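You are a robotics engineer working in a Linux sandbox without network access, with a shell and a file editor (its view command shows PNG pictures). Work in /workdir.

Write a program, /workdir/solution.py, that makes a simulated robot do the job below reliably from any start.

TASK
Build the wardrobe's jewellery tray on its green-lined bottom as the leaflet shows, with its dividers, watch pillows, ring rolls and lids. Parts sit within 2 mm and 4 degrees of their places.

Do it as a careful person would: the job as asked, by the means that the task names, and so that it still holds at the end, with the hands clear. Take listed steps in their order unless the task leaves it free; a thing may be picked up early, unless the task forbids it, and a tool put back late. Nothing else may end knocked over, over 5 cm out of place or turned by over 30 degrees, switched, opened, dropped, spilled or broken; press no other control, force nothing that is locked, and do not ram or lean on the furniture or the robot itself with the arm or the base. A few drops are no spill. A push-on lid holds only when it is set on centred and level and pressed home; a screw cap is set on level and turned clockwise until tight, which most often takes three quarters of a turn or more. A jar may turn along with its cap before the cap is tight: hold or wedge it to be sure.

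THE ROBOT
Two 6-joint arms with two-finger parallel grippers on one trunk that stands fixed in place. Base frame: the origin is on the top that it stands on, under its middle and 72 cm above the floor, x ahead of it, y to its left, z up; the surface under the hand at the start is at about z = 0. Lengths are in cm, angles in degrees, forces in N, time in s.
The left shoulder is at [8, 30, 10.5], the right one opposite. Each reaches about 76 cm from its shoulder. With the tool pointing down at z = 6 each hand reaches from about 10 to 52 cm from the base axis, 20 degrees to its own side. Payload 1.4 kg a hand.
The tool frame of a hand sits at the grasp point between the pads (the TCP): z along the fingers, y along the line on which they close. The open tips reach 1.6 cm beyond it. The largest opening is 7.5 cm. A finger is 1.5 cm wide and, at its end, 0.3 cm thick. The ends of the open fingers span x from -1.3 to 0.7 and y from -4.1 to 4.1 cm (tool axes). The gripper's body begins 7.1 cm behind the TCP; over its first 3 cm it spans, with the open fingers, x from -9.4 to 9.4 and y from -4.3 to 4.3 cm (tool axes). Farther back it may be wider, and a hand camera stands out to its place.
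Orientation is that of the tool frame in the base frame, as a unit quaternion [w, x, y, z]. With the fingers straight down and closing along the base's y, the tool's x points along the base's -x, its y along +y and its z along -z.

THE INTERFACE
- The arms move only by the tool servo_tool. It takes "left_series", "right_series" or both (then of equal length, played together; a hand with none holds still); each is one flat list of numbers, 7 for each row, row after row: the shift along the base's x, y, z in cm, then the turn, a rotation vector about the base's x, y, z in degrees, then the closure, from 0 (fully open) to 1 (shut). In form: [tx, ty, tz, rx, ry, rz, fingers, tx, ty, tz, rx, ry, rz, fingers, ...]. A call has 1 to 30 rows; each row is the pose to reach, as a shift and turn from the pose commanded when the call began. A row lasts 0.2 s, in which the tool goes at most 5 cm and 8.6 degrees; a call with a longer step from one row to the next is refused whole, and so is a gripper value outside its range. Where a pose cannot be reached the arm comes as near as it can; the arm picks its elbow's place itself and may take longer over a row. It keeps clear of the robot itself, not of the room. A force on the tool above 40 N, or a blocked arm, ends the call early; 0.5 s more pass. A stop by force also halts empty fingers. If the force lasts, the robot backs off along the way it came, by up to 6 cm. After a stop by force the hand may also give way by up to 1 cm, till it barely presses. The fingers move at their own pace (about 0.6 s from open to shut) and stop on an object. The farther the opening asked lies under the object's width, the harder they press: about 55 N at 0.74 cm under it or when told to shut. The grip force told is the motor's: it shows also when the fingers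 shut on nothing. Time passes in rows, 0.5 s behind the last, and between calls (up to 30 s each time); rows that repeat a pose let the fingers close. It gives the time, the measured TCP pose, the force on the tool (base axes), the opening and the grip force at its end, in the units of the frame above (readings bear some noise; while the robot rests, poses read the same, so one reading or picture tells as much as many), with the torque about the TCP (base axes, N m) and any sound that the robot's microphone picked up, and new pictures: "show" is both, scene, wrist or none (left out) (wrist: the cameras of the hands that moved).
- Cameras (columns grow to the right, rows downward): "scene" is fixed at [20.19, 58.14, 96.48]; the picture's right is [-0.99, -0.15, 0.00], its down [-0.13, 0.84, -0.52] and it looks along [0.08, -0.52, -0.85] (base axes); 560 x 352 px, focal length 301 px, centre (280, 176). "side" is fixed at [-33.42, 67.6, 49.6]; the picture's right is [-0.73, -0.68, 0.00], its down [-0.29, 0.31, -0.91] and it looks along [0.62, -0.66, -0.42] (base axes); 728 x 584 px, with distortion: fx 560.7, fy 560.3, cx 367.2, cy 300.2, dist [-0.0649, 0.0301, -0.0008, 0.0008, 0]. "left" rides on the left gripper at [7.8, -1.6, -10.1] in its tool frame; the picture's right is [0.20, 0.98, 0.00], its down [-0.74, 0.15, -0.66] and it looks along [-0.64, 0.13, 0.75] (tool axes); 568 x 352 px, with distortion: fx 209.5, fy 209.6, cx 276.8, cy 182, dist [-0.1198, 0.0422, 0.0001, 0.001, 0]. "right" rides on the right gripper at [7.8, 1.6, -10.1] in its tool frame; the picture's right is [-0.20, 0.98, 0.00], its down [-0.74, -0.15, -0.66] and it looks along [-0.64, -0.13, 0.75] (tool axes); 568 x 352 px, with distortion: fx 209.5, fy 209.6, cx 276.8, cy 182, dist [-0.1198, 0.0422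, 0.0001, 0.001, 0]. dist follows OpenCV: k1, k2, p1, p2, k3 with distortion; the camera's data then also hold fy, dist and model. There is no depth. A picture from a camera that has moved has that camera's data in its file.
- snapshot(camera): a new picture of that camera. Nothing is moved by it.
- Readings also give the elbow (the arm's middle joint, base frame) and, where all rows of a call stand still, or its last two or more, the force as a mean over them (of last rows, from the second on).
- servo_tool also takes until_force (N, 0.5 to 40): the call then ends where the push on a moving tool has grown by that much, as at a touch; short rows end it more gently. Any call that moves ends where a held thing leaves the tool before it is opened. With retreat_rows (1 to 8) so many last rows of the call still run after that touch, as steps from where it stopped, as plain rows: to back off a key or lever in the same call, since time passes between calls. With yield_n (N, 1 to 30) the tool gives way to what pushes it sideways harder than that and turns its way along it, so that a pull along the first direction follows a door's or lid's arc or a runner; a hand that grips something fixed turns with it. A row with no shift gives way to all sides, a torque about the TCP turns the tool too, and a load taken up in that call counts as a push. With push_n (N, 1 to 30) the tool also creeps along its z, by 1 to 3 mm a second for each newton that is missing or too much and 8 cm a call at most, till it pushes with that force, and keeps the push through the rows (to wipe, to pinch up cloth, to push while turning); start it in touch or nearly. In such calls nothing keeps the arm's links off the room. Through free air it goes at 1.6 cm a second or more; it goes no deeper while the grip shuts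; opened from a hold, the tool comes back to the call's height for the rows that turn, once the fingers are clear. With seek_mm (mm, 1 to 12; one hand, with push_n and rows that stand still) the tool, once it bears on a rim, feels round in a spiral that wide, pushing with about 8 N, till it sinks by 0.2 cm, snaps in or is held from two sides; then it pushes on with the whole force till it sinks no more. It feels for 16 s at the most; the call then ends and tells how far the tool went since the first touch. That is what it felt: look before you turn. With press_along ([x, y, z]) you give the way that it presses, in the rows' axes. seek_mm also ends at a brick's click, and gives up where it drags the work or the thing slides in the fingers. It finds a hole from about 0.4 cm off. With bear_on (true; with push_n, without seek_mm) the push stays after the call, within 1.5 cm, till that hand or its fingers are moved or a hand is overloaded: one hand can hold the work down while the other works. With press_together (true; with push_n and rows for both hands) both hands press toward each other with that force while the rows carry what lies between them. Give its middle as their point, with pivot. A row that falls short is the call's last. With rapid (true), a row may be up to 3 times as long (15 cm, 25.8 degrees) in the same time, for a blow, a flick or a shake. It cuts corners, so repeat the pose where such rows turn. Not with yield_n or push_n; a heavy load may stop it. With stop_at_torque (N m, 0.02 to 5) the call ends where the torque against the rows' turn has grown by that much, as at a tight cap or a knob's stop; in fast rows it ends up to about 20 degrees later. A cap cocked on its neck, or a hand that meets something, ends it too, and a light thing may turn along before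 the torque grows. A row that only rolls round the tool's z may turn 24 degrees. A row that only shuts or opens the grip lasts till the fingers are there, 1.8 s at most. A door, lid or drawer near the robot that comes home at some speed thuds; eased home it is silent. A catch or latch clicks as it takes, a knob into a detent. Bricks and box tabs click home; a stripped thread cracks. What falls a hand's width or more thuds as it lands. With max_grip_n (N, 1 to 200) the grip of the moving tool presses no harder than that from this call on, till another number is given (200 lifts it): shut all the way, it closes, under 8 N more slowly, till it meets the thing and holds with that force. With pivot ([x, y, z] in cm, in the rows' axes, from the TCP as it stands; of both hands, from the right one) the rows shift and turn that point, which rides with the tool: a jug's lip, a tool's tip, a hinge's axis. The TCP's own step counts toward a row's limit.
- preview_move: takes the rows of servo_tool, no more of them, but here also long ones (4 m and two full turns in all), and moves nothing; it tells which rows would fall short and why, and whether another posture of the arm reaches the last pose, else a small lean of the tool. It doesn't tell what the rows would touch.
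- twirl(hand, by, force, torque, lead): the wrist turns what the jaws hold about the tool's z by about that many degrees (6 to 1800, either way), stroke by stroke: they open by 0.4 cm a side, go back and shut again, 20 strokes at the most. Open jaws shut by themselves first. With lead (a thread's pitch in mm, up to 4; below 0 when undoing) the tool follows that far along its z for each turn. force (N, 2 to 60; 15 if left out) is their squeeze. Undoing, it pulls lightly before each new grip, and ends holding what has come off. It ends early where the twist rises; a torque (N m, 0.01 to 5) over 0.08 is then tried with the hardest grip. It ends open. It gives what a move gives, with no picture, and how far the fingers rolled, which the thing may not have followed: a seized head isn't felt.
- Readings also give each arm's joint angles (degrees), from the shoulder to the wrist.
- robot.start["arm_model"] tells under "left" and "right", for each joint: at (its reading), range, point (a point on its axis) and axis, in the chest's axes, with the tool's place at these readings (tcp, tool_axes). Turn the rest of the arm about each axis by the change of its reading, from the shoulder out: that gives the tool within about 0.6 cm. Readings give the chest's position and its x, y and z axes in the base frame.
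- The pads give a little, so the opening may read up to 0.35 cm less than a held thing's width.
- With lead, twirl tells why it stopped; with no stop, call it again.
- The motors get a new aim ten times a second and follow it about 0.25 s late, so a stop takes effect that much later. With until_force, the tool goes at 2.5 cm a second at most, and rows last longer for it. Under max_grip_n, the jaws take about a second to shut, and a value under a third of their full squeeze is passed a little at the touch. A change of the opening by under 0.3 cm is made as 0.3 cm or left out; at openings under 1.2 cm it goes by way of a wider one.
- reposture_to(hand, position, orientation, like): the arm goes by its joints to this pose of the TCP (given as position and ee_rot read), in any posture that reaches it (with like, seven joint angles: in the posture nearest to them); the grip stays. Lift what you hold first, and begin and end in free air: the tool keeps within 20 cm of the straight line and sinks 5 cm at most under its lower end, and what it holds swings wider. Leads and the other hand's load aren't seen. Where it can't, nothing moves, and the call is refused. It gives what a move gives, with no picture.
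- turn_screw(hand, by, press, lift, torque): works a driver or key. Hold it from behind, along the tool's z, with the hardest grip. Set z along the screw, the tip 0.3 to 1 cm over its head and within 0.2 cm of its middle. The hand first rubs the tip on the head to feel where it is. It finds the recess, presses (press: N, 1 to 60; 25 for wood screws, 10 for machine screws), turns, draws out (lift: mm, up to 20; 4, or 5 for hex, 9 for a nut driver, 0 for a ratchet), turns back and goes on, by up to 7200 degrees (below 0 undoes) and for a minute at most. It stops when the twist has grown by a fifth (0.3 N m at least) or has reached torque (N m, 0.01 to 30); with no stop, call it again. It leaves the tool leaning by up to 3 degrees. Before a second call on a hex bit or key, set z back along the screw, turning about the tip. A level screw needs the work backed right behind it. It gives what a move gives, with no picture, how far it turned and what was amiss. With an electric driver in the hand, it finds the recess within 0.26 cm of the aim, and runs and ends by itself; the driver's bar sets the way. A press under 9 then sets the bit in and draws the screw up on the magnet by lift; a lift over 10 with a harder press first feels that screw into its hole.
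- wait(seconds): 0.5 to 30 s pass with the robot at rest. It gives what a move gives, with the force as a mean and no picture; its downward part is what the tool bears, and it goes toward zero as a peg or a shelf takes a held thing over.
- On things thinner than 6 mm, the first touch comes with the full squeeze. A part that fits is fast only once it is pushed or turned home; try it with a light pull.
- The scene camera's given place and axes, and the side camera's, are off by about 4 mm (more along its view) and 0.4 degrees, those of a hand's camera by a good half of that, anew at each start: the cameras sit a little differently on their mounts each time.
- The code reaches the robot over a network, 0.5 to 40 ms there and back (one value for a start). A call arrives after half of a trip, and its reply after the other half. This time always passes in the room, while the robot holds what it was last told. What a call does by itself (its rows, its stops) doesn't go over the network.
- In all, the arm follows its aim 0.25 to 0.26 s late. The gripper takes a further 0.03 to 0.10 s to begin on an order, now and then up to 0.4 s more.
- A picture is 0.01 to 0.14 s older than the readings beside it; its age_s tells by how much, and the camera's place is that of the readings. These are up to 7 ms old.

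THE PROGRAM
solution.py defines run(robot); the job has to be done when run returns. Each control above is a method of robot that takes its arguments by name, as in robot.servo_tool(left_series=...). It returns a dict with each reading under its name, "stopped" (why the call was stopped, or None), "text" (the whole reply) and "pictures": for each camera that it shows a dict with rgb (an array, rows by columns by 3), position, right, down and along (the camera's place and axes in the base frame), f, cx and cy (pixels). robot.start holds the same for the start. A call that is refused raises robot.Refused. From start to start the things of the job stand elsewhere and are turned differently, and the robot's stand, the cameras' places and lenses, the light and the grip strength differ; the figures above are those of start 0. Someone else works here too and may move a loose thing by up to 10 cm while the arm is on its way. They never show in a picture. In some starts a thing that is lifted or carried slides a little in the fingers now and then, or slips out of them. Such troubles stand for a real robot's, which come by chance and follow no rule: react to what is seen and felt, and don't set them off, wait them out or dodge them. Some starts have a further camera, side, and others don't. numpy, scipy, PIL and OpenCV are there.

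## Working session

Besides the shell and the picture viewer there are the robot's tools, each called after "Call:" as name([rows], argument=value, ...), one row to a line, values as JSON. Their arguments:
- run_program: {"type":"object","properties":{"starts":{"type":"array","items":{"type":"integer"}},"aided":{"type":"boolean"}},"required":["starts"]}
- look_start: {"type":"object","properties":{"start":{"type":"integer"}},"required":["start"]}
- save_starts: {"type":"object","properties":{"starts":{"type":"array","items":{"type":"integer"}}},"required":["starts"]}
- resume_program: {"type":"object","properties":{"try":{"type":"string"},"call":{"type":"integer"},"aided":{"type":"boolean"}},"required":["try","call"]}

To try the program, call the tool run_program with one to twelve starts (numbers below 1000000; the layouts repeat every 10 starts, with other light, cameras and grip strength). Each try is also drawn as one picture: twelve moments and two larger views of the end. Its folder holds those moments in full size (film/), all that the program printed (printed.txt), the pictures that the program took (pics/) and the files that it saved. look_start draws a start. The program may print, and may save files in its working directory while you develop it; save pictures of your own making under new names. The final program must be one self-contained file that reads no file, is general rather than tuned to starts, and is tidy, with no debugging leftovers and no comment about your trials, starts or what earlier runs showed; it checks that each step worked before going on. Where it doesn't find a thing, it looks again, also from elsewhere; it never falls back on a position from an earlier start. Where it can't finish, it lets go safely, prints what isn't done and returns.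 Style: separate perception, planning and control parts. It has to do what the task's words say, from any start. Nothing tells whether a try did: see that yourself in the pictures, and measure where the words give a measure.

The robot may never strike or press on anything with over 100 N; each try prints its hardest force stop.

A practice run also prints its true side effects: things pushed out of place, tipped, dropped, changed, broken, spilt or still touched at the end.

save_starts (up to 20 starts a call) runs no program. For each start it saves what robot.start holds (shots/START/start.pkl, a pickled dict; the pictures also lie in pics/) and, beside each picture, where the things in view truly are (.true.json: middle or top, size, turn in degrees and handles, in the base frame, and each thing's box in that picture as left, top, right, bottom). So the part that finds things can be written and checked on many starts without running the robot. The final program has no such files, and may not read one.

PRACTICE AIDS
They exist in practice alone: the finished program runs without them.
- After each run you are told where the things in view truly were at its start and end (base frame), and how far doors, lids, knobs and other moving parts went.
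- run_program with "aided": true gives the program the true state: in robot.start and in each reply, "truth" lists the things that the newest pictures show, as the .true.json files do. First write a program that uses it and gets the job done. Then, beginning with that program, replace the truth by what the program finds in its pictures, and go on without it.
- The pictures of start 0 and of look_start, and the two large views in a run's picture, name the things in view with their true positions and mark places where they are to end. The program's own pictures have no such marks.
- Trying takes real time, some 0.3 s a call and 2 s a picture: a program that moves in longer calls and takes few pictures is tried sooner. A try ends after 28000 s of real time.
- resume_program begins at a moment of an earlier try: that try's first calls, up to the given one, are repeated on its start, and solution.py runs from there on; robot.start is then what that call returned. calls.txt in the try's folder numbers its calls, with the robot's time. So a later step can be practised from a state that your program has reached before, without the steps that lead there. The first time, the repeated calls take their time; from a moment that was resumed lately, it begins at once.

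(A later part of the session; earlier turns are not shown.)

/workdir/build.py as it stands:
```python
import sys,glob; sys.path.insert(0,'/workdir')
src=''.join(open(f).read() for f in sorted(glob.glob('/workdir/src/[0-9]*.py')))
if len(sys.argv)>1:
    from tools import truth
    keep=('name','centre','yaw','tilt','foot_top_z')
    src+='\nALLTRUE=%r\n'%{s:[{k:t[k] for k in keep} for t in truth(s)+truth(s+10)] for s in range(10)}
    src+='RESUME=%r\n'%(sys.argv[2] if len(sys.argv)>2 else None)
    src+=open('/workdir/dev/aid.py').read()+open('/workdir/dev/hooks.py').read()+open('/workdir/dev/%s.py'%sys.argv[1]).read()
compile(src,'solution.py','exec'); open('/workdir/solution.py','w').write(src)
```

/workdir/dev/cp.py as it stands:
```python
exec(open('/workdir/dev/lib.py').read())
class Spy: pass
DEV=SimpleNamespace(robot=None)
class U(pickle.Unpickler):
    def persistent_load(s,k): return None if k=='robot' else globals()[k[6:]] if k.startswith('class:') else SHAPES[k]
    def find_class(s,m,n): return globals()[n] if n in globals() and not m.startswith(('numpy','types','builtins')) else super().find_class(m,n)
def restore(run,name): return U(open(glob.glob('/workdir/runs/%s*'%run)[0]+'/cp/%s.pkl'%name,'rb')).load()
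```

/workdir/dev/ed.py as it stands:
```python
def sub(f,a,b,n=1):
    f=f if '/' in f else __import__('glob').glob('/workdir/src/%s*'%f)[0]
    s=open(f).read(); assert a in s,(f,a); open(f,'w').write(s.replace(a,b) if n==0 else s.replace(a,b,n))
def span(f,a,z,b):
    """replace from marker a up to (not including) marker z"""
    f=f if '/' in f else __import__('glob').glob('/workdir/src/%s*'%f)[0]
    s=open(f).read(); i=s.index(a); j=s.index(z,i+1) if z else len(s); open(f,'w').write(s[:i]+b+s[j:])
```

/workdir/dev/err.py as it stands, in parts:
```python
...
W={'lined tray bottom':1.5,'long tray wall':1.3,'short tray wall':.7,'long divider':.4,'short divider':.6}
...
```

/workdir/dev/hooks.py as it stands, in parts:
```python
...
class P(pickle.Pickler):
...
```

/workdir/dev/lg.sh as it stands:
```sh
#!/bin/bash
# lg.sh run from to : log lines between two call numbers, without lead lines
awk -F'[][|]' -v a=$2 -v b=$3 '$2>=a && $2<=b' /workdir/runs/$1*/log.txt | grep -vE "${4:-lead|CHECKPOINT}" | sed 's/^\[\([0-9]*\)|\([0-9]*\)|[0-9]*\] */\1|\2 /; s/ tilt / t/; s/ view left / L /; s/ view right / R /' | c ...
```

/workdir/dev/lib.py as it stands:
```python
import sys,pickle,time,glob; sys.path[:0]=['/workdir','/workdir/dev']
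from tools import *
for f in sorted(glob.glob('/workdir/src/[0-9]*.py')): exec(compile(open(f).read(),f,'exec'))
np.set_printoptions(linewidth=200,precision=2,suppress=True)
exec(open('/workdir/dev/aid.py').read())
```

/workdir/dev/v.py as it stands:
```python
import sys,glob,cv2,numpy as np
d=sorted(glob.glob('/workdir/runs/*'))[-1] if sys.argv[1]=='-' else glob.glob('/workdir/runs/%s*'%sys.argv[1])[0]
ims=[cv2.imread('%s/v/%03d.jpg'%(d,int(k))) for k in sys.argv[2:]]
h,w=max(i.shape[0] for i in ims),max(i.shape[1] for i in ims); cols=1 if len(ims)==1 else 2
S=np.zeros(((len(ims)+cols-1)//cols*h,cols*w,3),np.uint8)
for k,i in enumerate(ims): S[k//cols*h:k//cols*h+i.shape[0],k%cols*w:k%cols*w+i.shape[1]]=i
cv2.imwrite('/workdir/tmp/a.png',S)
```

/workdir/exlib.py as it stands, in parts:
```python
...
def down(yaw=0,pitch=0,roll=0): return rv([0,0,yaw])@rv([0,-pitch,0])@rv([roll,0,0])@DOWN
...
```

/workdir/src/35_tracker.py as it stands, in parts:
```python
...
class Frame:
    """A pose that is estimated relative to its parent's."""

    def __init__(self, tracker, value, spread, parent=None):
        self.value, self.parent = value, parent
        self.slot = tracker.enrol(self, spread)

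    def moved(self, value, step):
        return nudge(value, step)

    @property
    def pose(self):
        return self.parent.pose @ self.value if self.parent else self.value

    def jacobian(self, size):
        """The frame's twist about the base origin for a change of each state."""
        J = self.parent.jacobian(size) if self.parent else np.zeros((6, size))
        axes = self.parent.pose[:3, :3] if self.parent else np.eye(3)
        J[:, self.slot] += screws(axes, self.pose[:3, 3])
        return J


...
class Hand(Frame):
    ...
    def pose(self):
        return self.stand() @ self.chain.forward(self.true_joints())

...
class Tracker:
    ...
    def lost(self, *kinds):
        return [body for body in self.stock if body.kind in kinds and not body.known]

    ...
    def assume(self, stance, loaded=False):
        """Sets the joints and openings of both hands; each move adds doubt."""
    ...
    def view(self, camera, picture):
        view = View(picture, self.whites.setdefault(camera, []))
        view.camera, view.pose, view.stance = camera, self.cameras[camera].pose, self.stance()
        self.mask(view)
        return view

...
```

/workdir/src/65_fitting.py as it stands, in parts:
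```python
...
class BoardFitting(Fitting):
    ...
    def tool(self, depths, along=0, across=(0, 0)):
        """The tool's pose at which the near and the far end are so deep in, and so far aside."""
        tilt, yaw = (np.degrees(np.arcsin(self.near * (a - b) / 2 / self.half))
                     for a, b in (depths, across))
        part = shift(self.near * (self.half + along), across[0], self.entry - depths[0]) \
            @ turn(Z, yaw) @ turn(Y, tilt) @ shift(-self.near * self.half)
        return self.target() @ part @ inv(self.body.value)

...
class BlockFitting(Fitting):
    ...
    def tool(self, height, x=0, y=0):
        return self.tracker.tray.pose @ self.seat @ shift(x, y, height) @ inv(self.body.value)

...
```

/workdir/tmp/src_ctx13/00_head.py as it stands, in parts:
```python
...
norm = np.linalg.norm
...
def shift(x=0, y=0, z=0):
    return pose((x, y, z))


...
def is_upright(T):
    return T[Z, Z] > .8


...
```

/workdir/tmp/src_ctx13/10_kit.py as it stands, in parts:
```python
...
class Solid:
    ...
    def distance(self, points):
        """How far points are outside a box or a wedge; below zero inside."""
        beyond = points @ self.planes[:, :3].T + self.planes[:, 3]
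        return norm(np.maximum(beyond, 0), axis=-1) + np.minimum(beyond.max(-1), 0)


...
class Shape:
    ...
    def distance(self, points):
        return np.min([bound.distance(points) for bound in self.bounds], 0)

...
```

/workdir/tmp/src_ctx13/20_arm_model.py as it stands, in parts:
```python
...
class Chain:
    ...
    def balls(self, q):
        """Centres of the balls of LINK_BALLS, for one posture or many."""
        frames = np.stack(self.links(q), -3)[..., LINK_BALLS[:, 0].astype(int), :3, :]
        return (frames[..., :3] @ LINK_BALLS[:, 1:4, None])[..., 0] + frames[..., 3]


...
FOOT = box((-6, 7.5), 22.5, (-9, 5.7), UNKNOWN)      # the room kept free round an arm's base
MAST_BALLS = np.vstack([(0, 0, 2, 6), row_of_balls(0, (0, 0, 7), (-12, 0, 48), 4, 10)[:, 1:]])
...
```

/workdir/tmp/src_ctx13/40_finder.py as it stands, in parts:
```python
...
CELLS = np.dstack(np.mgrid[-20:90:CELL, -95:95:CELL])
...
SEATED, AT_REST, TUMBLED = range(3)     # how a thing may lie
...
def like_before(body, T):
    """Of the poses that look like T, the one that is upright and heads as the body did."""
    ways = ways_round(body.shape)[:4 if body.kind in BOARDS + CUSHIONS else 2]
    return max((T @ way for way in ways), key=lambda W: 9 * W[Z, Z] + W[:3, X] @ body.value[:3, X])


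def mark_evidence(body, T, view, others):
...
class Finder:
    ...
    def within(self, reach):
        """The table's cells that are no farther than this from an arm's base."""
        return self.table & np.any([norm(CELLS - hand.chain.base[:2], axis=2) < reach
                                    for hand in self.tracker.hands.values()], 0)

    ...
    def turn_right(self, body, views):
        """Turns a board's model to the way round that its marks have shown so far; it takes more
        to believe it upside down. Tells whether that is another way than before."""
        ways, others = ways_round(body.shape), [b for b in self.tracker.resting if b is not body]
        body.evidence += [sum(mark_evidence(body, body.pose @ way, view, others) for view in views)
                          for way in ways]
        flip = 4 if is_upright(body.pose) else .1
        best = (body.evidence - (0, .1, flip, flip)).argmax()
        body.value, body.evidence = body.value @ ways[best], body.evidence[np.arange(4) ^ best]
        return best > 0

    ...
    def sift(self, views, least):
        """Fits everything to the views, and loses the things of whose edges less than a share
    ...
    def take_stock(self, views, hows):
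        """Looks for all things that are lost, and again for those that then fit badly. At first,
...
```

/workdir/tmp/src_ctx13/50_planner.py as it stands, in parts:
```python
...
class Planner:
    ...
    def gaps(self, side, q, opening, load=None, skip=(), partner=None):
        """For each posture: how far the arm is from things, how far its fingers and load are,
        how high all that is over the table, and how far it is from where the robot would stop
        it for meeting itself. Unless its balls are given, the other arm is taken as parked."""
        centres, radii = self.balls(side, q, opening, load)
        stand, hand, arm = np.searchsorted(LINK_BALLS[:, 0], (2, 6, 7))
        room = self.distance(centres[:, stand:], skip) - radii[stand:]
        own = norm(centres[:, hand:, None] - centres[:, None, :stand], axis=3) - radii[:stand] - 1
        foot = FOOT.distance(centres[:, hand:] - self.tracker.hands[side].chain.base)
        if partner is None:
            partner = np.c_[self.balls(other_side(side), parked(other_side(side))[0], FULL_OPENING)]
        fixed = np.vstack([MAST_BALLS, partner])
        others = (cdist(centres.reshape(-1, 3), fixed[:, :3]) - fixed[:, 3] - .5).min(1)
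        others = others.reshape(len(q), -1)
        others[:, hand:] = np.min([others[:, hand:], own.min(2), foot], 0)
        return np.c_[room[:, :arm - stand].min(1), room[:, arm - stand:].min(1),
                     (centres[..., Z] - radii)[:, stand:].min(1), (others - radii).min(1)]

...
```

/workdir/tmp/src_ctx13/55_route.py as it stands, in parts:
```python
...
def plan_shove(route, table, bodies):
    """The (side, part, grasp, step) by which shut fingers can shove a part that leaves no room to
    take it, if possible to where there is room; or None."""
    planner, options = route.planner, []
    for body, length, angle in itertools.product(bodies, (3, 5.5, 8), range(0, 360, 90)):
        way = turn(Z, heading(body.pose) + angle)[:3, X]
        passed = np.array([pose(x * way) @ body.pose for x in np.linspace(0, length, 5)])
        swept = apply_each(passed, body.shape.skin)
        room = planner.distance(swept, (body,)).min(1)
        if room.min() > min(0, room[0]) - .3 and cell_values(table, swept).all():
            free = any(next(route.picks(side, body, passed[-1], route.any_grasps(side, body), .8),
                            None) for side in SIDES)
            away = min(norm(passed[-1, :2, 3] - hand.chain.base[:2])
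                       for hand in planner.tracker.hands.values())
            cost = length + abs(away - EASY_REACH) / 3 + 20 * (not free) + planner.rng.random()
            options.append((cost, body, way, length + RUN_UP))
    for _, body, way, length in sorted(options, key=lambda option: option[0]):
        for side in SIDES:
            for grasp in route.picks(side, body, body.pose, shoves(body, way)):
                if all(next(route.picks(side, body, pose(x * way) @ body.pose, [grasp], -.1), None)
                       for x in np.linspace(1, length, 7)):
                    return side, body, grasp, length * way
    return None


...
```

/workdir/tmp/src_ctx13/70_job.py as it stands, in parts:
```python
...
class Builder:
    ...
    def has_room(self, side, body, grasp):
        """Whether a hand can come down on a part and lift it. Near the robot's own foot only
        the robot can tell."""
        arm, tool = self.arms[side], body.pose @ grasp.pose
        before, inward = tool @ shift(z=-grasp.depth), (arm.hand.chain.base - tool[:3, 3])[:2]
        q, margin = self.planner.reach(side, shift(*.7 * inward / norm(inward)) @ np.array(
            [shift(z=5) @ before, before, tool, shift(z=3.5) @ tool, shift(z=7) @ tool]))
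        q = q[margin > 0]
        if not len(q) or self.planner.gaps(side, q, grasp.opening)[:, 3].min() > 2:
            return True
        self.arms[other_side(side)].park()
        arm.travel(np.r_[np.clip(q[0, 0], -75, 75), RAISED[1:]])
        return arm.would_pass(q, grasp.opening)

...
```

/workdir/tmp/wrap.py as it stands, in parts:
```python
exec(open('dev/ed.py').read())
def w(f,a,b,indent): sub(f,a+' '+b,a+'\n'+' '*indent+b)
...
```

```bash
cd /workdir && cat > dev/t74.py <<'E'
exec(open('/workdir/dev/cp.py').read())
b,_,_=restore('041_start156','0434'); P=b.planner
for q in ([-76,49,55,80,109,-75],[-84,35,80,56,91,-84]):
    print(P.gaps('right',np.array([q],float),4.5))
    h=b.tracker.hands['right']; c,r=P.balls('right',np.array([q],float),4.5)
    d=FOOT.distance(c[0]-b.tracker.hands['left'].chain.base)-r; i=d.argmin(); print(' other foot',d.min(),c[0][i],r[i],b.tracker.hands['left'].chain.base)
    d=cdist(c[0],MAST_BALLS[:,:3])-MAST_BALLS[:,3]-r[:,None]; print(' mast',d.min(),np.unravel_index(d.argmin(),d.shape))
E
python dev/t74.py; sed -n 70,100p src/20_arm_model.py; grep -h "meet the robot" runs/*/log.txt | wc -l; grep -l "meet the robot" runs/*/log.txt
```

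```text
[[6.08 1.35 3.97 4.89]]
 other foot 0.764106238327242 [10.8  18.    5.84] 0.0 [ 6.01 30.    0.  ]
 mast 8.680139895644537 (np.int64(31), np.int64(0))
[[6.22 1.17 1.09 2.16]]
 other foot 0.9365190499705894 [10.14 18.    6.26] 0.0 [ 6.01 30.    0.  ]
 mast 6.384323891427215 (np.int64(26), np.int64(2))

def row_of_balls(link, start, end, radius, count):
    return np.c_[np.full(count, link), np.linspace(start, end, count), np.full(count, radius)]


# Balls that enclose an arm behind its fingers: link, centre in that link's frame, radius.
LINK_BALLS = np.vstack([
    row_of_balls(0, (0, 0, 2.5), (1, 0, 9), 5.3, 3),
    row_of_balls(1, (0, 0, 4), (0, 0, 20), 4.2, 5),
    row_of_balls(2, (0, 0, 0), (-5, 0, 3), 5.5, 2),
    row_of_balls(2, (-6, 0, 7), (-6, 0, 21), 3.8, 5),
    row_of_balls(3, (0, 0, 0), (0, 0, 7), 5, 3),
    row_of_balls(4, (-6, 0, 0), (0, 0, 3), 4.6, 2),
    row_of_balls(6, (-6.5, -2.2, -10), (-6.5, 2.2, -10), 3.4, 2),
    row_of_balls(6, (-2.5, -2.2, -10), (-2.5, 2.2, -10), 3.4, 2),
    row_of_balls(6, (1.5, 0, -12), (5, 0, -12), 2.2, 2),
    row_of_balls(6, (8, 0, -11), (8, 0, -11), 3.4, 1),
])
BALL_RADII = LINK_BALLS[:, 4]
FOOT = box((-6, 7.5), 22.5, (-9, 5.7), UNKNOWN)      # the room kept free round an arm's base
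MAST_BALLS = np.vstack([(0, 0, 2, 6), row_of_balls(0, (0, 0, 7), (-12, 0, 48), 4, 10)[:, 1:]])

# Cuts through a finger in the tool frame: z, least x, greatest x, thickness.
FINGER_CUTS = ((1.55, -.8, .6, .22), (-2, -3.3, .9, .6), (-5.5, -5, 1.2, 2.4),
               (-7.3, -5.5, 1.2, 2.4))
FINGERTIP = FINGER_CUTS[0][0]
FULL_OPENING = 7.5
RAISED = np.array([0, -22, 98, 72, 90, 0.])     # a posture with the hand high and drawn in


def finger_points(opening):
7
runs/016_start62/log.txt
runs/041_start156/log.txt
```

```bash
cd /workdir && python - <<'E'
exec(open('dev/ed.py').read())
sub('50','''        foot = FOOT.distance(centres[:, hand:] - self.tracker.hands[side].chain.base)
''','''        feet = [FOOT.distance(centres[:, hand:] - base) for base in self.tracker.bases]
''')
sub('50','own.min(2), foot], 0)','own.min(2), *feet], 0)')
sub('35','''    @property
    def bodies(self):''','''    @property
    def bases(self):
        return [hand.chain.base for hand in self.hands.values()]

    @property
    def bodies(self):''')
sub('40','''        return self.table & np.any([norm(CELLS - hand.chain.base[:2], axis=2) < reach
                                    for hand in self.tracker.hands.values()], 0)''','''        return self.table & np.any([norm(CELLS - base[:2], axis=2) < reach
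                                    for base in self.tracker.bases], 0)''')
sub('55','''            away = min(norm(passed[-1, :2, 3] - hand.chain.base[:2])
                       for hand in planner.tracker.hands.values())
''','''            away = min(norm(passed[-1, :2, 3] - base[:2]) for base in planner.tracker.bases)
''')
sub('70','''Near the robot's own foot only
        the robot can tell."""''','''Near the robot's own feet only
        the robot can tell."""''')
sub('70','''        before, inward = tool @ shift(z=-grasp.depth), (arm.hand.chain.base - tool[:3, 3])[:2]
''','''        before = tool @ shift(z=-grasp.depth)
        inward = min(((base - tool[:3, 3])[:2] for base in self.tracker.bases), key=norm)
''')
sub('40','''    return max((T @ way for way in ways), key=lambda W: 9 * W[Z, Z] + W[:3, X] @ body.value[:3, X])
''','''    return max((T @ way for way in ways),
               key=lambda W: 3 * np.trunc(2 * W[Z, Z]) + W[:3, X] @ body.value[:3, X])
''')
sub('40','''        """Turns a board's model to the way round that its marks have shown so far; it takes more
        to believe it upside down. Tells whether that is another way than before."""''','''        """Turns a board's model to the way round that its marks have shown so far. It takes more
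        to believe a standing board upside down, or a fallen one turned end for end. Tells whether
        that is another way than before."""''')
sub('40','''        flip = 4 if is_upright(body.pose) else .1
        best = (body.evidence - (0, .1, flip, flip)).argmax()
''','''        doubts = (0, .1, 4, 4) if is_upright(body.pose) else (0, .6, .1, .6)
        best = (body.evidence - doubts).argmax()
''')
E
python dev/err.py 041 -v | grep -E "pillow|^041" | cut -c1-220; python dev/err.py 036 -v | grep -E "pillow|^036" | cut -c1-200
```

```text
     ('watch pillow', 0) 404 fitp(-0.11 -0.07 0.0) 410 befp(-0.08 0.03 0.0)
     ('watch pillow', 1) 434 fitp(-0.16 -0.15 0.0)
041_start150 r0(-0.06 -0.03|0.07) r1(-0.05 -0.03|0.06) w0(-0.07 0.03|0.08) w1(-0.16 -0.15|0.22)
     ('watch pillow', 0) 358 fitp(-0.02 -0.01 0.0) 410 fitp(-0.02 -0.06 0.0)
     ('watch pillow', 1) 410 fitp(0.03 -0.07 0.0)
041_start151 r0(0.06 -0.03|0.07) r1(0.07 -0.07|0.10) w0(-0.01 -0.04|0.04) w1(0.04 -0.05|0.07)
     ('watch pillow', 0) 415 fitp(0.08 -0.16 0.0)
     ('watch pillow', 1) 366 fitp(-0.06 0.02 0.0)
041_start152 r0(-0.05 -0.04|0.06) r1(-0.09 -0.08|0.12) w0(0.05 -0.15|0.16) w1(-0.09 0.04|0.10)
     ('watch pillow', 0) 414 fitp(-0.10 0.02 0.0)
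     ('watch pillow', 1) 383 fitp(-0.10 0.02 0.0) 463 fitl(-0.12 -0.04 0.0)
041_start153 r0(-0.14 0.03|0.15) r1(-0.10 -0.01|0.10) w0(-0.12 0.04|0.13) w1(-0.12 -0.03|0.13)
     ('watch pillow', 0) 454 fitp(-0.01 -0.20 0.0) 460 befp(0.01 -0.10 0.0) 462 befp(-0.01 -0.20 0.0) 507 fitp(0.02 -0.10 0.0)
     ('watch pillow', 1) 511 fitp(0.07 -0.15 0.0)
041_start154 r0(-0.08 -0.07|0.10) r1(-0.11 -0.04|0.11) w0(0.02 -0.11|0.11) w1(0.08 -0.15|0.17)
     ('watch pillow', 0) 443 fitp(0.08 0.04 0.0)
     ('watch pillow', 1) 409 fitp(0.02 0.00 0.0) 415 befp(0.12 0.01 0.0) 514 fitl(0.08 0.00 0.0)
041_start155 r0(-0.14 0.04|0.15) r1(-0.01 0.10|0.10) w0(0.08 0.04|0.09) w1(0.08 0.00|0.08)
     ('watch pillow', 0) 569 fitp(-0.06 -0.13 0.0) 595 fitp(-0.06 -0.03 0.0)
     ('watch pillow', 1) 598 fitp(-0.06 -0.10 0.0)
041_start156 r0(-0.08 -0.04|0.09) r1(0.04 -0.08|0.09) w0(-0.07 -0.03|0.07) w1(-0.07 -0.10|0.12)
     ('watch pillow', 0) 449 fitp(0.10 -0.09 0.0)
     ('watch pillow', 1) 397 fitp(0.11 -0.05 0.0)
041_start157 r0(0.10 0.01|0.10) r1(-0.08 -0.03|0.08) w0(0.10 -0.09|0.13) w1(0.11 -0.05|0.12)
     ('watch pillow', 0) 449 fitp(-0.00 0.11 0.0)
     ('watch pillow', 1) 398 fitp(-0.04 -0.04 0.0)
041_start158 r0(0.10 -0.06|0.11) r1(-0.03 -0.02|0.03) w0(-0.00 0.09|0.09) w1(-0.03 -0.07|0.08)
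     ('watch pillow', 0) 487 fitp(0.06 0.09 0.0)
     ('watch pillow', 1) 456 fitp(0.10 0.04 0.0) 542 fitl(-0.01 0.06 0.0)
041_start159 r0(0.05 0.03|0.06) r1(-0.01 0.06|0.06) w0(0.07 0.10|0.12) w1(-0.01 0.08|0.08)
watch pillow       n 20 rms x 0.081 y 0.083  max 0.22  >.17: 1 >.2: 1
     ('watch pillow', 0) 360 fitp(0.09 0.01 0.0) 368 befp(0.11 0.13 0.0) 465 fitl(0.08 0.04 0.0)
     ('watch pillow', 1) 394 fitp(0.04 0.00 0.0)
036_start130 r0(0.10 -0.00|0.10) r1(-0.12 -0.03|0.13) w0(0.08 0.04|0.09) w1(0.02 -0.01|0.03)
     ('watch pillow', 0) 408 fitp(-0.05 -0.16 0.0) 462 fitp(-0.15 -0.15 0.0) 490 fitl(-0.05 -0.16 0.0)
     ('watch pillow', 1) 465 fitp(-0.09 -0.10 0.0)
036_start131 r0(-0.07 0.05|0.09) r1(-0.06 0.00|0.06) w0(-0.06 -0.15|0.16) w1(-0.09 -0.10|0.13)
     ('watch pillow', 0) 425 fitp(-0.06 -0.13 0.0) 478 fitl(-0.08 -0.05 0.0)
     ('watch pillow', 1) 376 fitp(0.11 0.12 0.0) 384 befp(0.12 0.02 0.0)
036_start132 r0(-0.07 0.01|0.07) r1(-0.03 -0.03|0.04) w0(-0.08 -0.05|0.10) w1(0.09 0.03|0.09)
     ('watch pillow', 0) 416 fitp(0.02 -0.03 0.0) 423 befp(0.12 -0.03 0.0)
     ('watch pillow', 1) 379 fitp(0.03 -0.10 0.0)
036_start133 r0(-0.10 0.06|0.11) r1(0.04 -0.08|0.09) w0(0.12 -0.03|0.13) w1(0.02 -0.10|0.10)
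     ('watch pillow', 0) 381 fitp(0.08 0.08 0.0)
     ('watch pillow', 1) 442 fitp(-0.16 -0.04 0.0)
036_start134 r0(-0.03 0.05|0.05) r1(0.05 -0.04|0.06) w0(0.08 0.07|0.10) w1(-0.16 -0.04|0.16)
     ('watch pillow', 0) 399 fitp(0.08 -0.09 0.0)
     ('watch pillow', 1) 450 fitp(-0.02 -0.04 0.0)
036_start135 r0(-0.04 0.00|0.04) r1(-0.00 0.06|0.06) w0(0.08 -0.08|0.11) w1(-0.02 -0.06|0.06)
     ('watch pillow', 0) 453 fitp(0.10 0.11 0.0) 482 fitp(0.10 0.04 0.0)
     ('watch pillow', 1) 482 fitp(-0.10 0.04 0.0) 489 befp(-0.10 0.14 0.0) 491 befp(-0.10 0.04 0.0)
036_start136 r0(-0.10 0.05|0.11) r1(0.00 0.11|0.11) w0(0.10 0.05|0.11) w1(-0.10 0.01|0.10)
     ('watch pillow', 0) 453 fitp(-0.02 0.01 0.0)
     ('watch pillow', 1) 400 fitp(0.11 0.03 0.0) 479 fitl(0.01 0.04 0.0)
036_start137 r0(-0.04 0.01|0.04) r1(0.02 -0.05|0.05) w0(-0.02 0.01|0.03) w1(0.01 0.04|0.04)
     ('watch pillow', 0) 467 fitp(-0.01 -0.09 0.0)
     ('watch pillow', 1) 420 fitp(-0.04 -0.05 0.0) 515 fitl(-0.04 -0.10 0.0)
036_start138 r0(-0.03 0.02|0.04) r1(0.06 -0.02|0.06) w0(-0.01 -0.10|0.10) w1(-0.05 -0.10|0.11)
     ('watch pillow', 0) 524 fitp(0.14 -0.01 0.0)
     ('watch pillow', 1) 491 fitp(-0.04 0.03 0.0)
036_start139 r0(0.03 -0.05|0.06) r1(0.06 -0.04|0.07) w0(0.14 -0.01|0.14) w1(-0.04 0.02|0.04)
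watch pillow       n 20 rms x 0.081 y 0.066  max 0.16  >.17: 0 >.2: 0
```

```bash
cd /workdir && python - <<'E'
exec(open('dev/ed.py').read())
sub('40','3 * np.trunc(2 * W[Z, Z]) + W','3 * is_upright(W) + W')
E
ls runs/041_start154/cp | grep search; cat > dev/t75.py <<'E'
exec(open('/workdir/dev/cp.py').read())
for name in sys.argv[2:]:
    f,raws,truth=restore(sys.argv[1],name); tr=f.tracker; now=tr.stance(); views=[]
    before={b:b.pose.copy() for b in tr.stock}
    for camera,picture,stance in raws:
        tr.assume(stance); views.append(tr.view(camera,picture))
    tr.assume(now)
    f.sift(views,.5); lost=tr.lost(*KIT); print(name,'lost',[b.kind for b in lost])
    if tr.lost(*KIT,*HOLDERS): f.take_stock(views,[AT_REST,TUMBLED])
    for b in lost: print(b.kind,b.known,b.middle,'x before',before[b][:3,0],'now',b.pose[:3,0],'z',b.pose[:3,2],b.evidence)
E
python dev/t75.py 041_start154 search0163_5; dev/lg.sh 041_start150 24 50 "CHECKPOINT|sift|evidence" 200;  dev/lg.sh 041_start150 215 242 "CHECKPOINT|sift|evidence" 160
```

```text
search0022_13.pkl
search0163_5.pkl
search0163_5 lost ['short wall']
short wall True [30.09  0.98  2.56] x before [-1.    0.08  0.01] now [-1.    0.06 -0.  ] z [-0.06 -1.   -0.01] [ 0.   -9.78 -9.71  0.  ]
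24|14 FOUND lwa(27,35,3.1) lwa(22,35,3.1) swa(28,-29,3.2) swa(28,-24,3.2) ldi(36,36,2.7) ldi(31,36,2.7) sdi(28,-38,2.8) sdi(28,-33,2.8) rro(35,-52,1.7) rro(29,-54,1.6) wpi(53,8,1.9) wpi(56,31,1.9) lli
24|14 TAKE long wall left 22.27 34.55 3.12 fit t0 at 6.40 0.00 4.00
27|15 L lwa  136/0.83,9/0.85 moved 0.41 0.1 T(-0.0 -0.7 0.1 t0) | lho0.5
28|15 lead 15  dq -0.06 -0.00 -0.14 0.18 -0.05 -0.25 q -9 -26 133 69 90 89 F 0 -1 0 w 3.60
29|16 L lwa  139/0.80,16/0.84 moved 0.04 0.1 T(0.0 -0.7 0.1 t0) | lho0.5
30|16 lead 12  dq 0.06 -0.13 0.15 -0.12 -0.06 0.14 q -9 -25 140 62 90 90 F -1 0 0 w 3.60
31|17 L lwa  136/0.69,15/0.90 134/0.69,15/0.89 moved 0.02 0.0 T(0.0 -0.7 0.1 t0) | lho0.5
32|17 gripped 1.15
33|17 lead 10  dq 0.00 0.13 0.83 -0.50 -0.15 0.04 q -9 -26 125 78 90 90 F -2 0 -3 w 1.15
34|18 L lwa H 68/0.06,11/0.04 70/0.09,12/0.09 71/0.34,12/0.31 moved 1.21 0.4 T(0.4 -0.5 1.3 t1) | lho0.6
34|18 TROUBLE the long wall has shifted in the fingers
34|18 RECOVER
37|18 lead 4  dq 0.13 0.06 0.68 -0.30 0.01 0.00 q -9 -26 120 83 90 90 F -2 0 -3 w 1.15
48|23 FOUND lwa(27,35,3.2) lwa(22,55,23.3) swa(28,-29,3.2) swa(28,-24,3.2) ldi(36,36,2.7) ldi(31,36,2.7) sdi(28,-38,2.8) sdi(28,-33,2.7) rro(35,-52,1.7) rro(29,-53,1.6) wpi(53,8,1.9) wpi(56,31,1.9) ll
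50|24 L lwa H 45/0.76,8/0.80 moved 0.09 0.0 T(0.1 -0.3 0.3 t3) |
215|85 lead 10  dq 0.08 0.40 0.56 -0.33 0.02 0.05 q -9 -5 113 70 91 90 F -1 -1 -2 w 0.50
216|86 L ldi H 30/0.72,8/0.73 moved 0.04 0.1 T(0.1 -0.4 0.1 t1) |
218|87 L ldi H 55/0.71,9/0.45 56/0.85,10/0.97 moved 0.46 3.7 T(0.1 -0.4 -0.1 t1) |
219|87 lead 12  dq -0.09 0.24 0.48 -0.13 -0.04 0.24 q 67 26 77 74 97 89 F 0 0 0 w 0.50
220|88 L ldi H 56/0.92,10/1.00 moved 0.05 0.2 T(0.1 -0.4 -0.0 t3) |
221|88 lead 9  dq -0.13 0.04 0.64 -0.23 0.08 0.10 q 67 26 77 74 97 89 F -1 2 -1 w 0.50
222|89 L ldi H 56/0.93,10/0.99 moved 0.02 0.1 T(0.1 -0.3 -0.0 t3) |
223|89 lead 29 T dq 0.06 -0.17 -0.50 0.32 0.07 -0.02 q 68 26 81 69 97 89 F 1 -1 2 w 0.50
224|90 L ldi H 53/0.92,6/0.91 moved 0.01 0.0 T(0.0 -0.4 0.0 t3) |
224|90 start_near_end 0 1.12 -0.32 ok
226|90 lead 56 T dq 0.22 -0.81 -0.53 0.71 0.58 0.28 q 66 26 82 68 95 87 F -1 0 1 w 0.50
227|91 L ldi H 50/0.94,6/0.99 moved 0.02 0.0 T(0.0 -0.3 0.0 t1) |
227|91 start_far_end 0 1.28 0.94 AGAIN
229|91 lead 56 T dq 0.27 -0.94 -0.83 0.50 1.30 0.06 q 66 25 82 68 95 87 F 0 -2 3 w 0.50
230|92 L ldi H 54/0.90,9/0.75 moved 0.02 0.1 T(0.0 -0.3 0.1 t3) |
230|92 RIM 1.19 0.47
230|92 start_far_end 1 1.34 0.00 AGAIN
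232|92 lead 56 T dq 0.18 -0.87 -0.63 0.65 0.69 0.25 q 66 26 82 68 93 87 F 0 -3 3 w 0.50
233|93 L ldi H 50/0.90,5/0.76 moved 0.03 0.5 T(0.0 -0.3 0.3 t3) |
233|93 RIM 1.36 0.74
233|93 start_far_end 2 1.59 0.00 AGAIN
235|93 lead 56 T dq 0.16 -0.51 -0.20 0.39 0.14 0.17 q 64 26 82 68 90 85 F -2 4 -1 w 0.50
236|94 L ldi H 49/0.94,4/0.74 moved 0.02 0.0 T(0.1 -0.3 0.2 t1) |
236|94 start_far_end 3 1.51 1.40 ok
237|94 lead 29 T dq 0.12 -0.85 -0.54 0.86 -0.02 0.33 q 64 27 88 61 90 86 F 0 1 2 w 0.50
238|95 L ldi H 41/0.96,0/0.00 moved 0.00 0.0 T(0.0 -0.3 0.1 t1) |
238|95 push_home 0 4.53 4.49 ok
238|95 RELEASE long divider -0.05 0.03 -0.01 -0.45 -0.11 -0.12
239|95 lead 4 T dq 0.07 -0.02 -0.09 0.05 -0.11 0.08 q 64 27 88 61 90 86 F 1 -1 0 w 0.50
241|95 lead 7  dq 0.09 -0.04 0.59 -0.44 0.16 0.10 q 64 26 81 69 90 86 F 0 2 -2 w 1.51
```

```bash
cd /workdir && dev/lg.sh 041_start153 186 212 "CHECKPOINT|lead|evidence" 200; python dev/v.py 041_start153 77 78
```

```text
188|76 R ldi H 51/0.96,5/0.66 moved 0.00 0.0 T(-0.2 -0.1 0.1 t1) |
188|76 start_far_end 0 1.83 1.75 ok
190|77 R ldi H 42/0.96,0/0.00 moved 0.01 0.0 T(-0.2 -0.2 0.0 t1) |
190|77 push_home 0 4.52 4.58 ok
190|77 RELEASE long divider 0.01 0.08 -0.05 0.65 -0.13 -0.21
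195|78 R ldi  91/0.74,10/0.53 moved 0.06 0.1 T(-0.1 -0.2 -0.0 t0) | lwa0.5 lwa0.5 swa0.5 bbo0.4
195|78 TROUBLE a long wall does not sit in its place
195|78 RECOVER
210|83 sift 5
210|83 FOUND ldi(24,8,2.7) ldi(32,-23,3.0) sdi(24,-54,2.7) sdi(25,-58,2.7) rro(24,-71,1.7) rro(3,-48,1.6) wpi(41,14,1.9) wpi(5,-11,1.9) lli(38,-45,1.4) lli(48,-25,1.3) bbo(29,-23,1.2) lho(17,10,1.2) s
210|83 TAKE long divider right 24.16 8.31 2.73 fit t10 at -6.20 0.00 3.10
```

View /workdir/tmp/a.png

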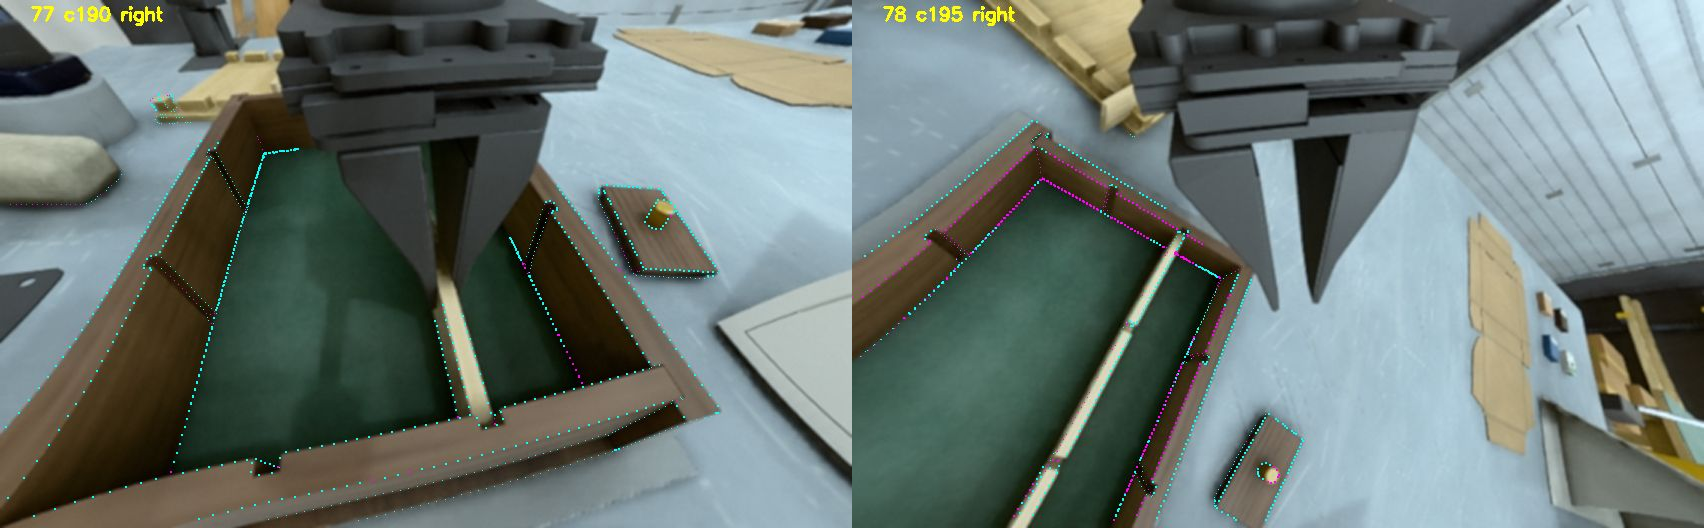

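```bash
cd /workdir && python build.py run_full
```

```text
(no output)
```

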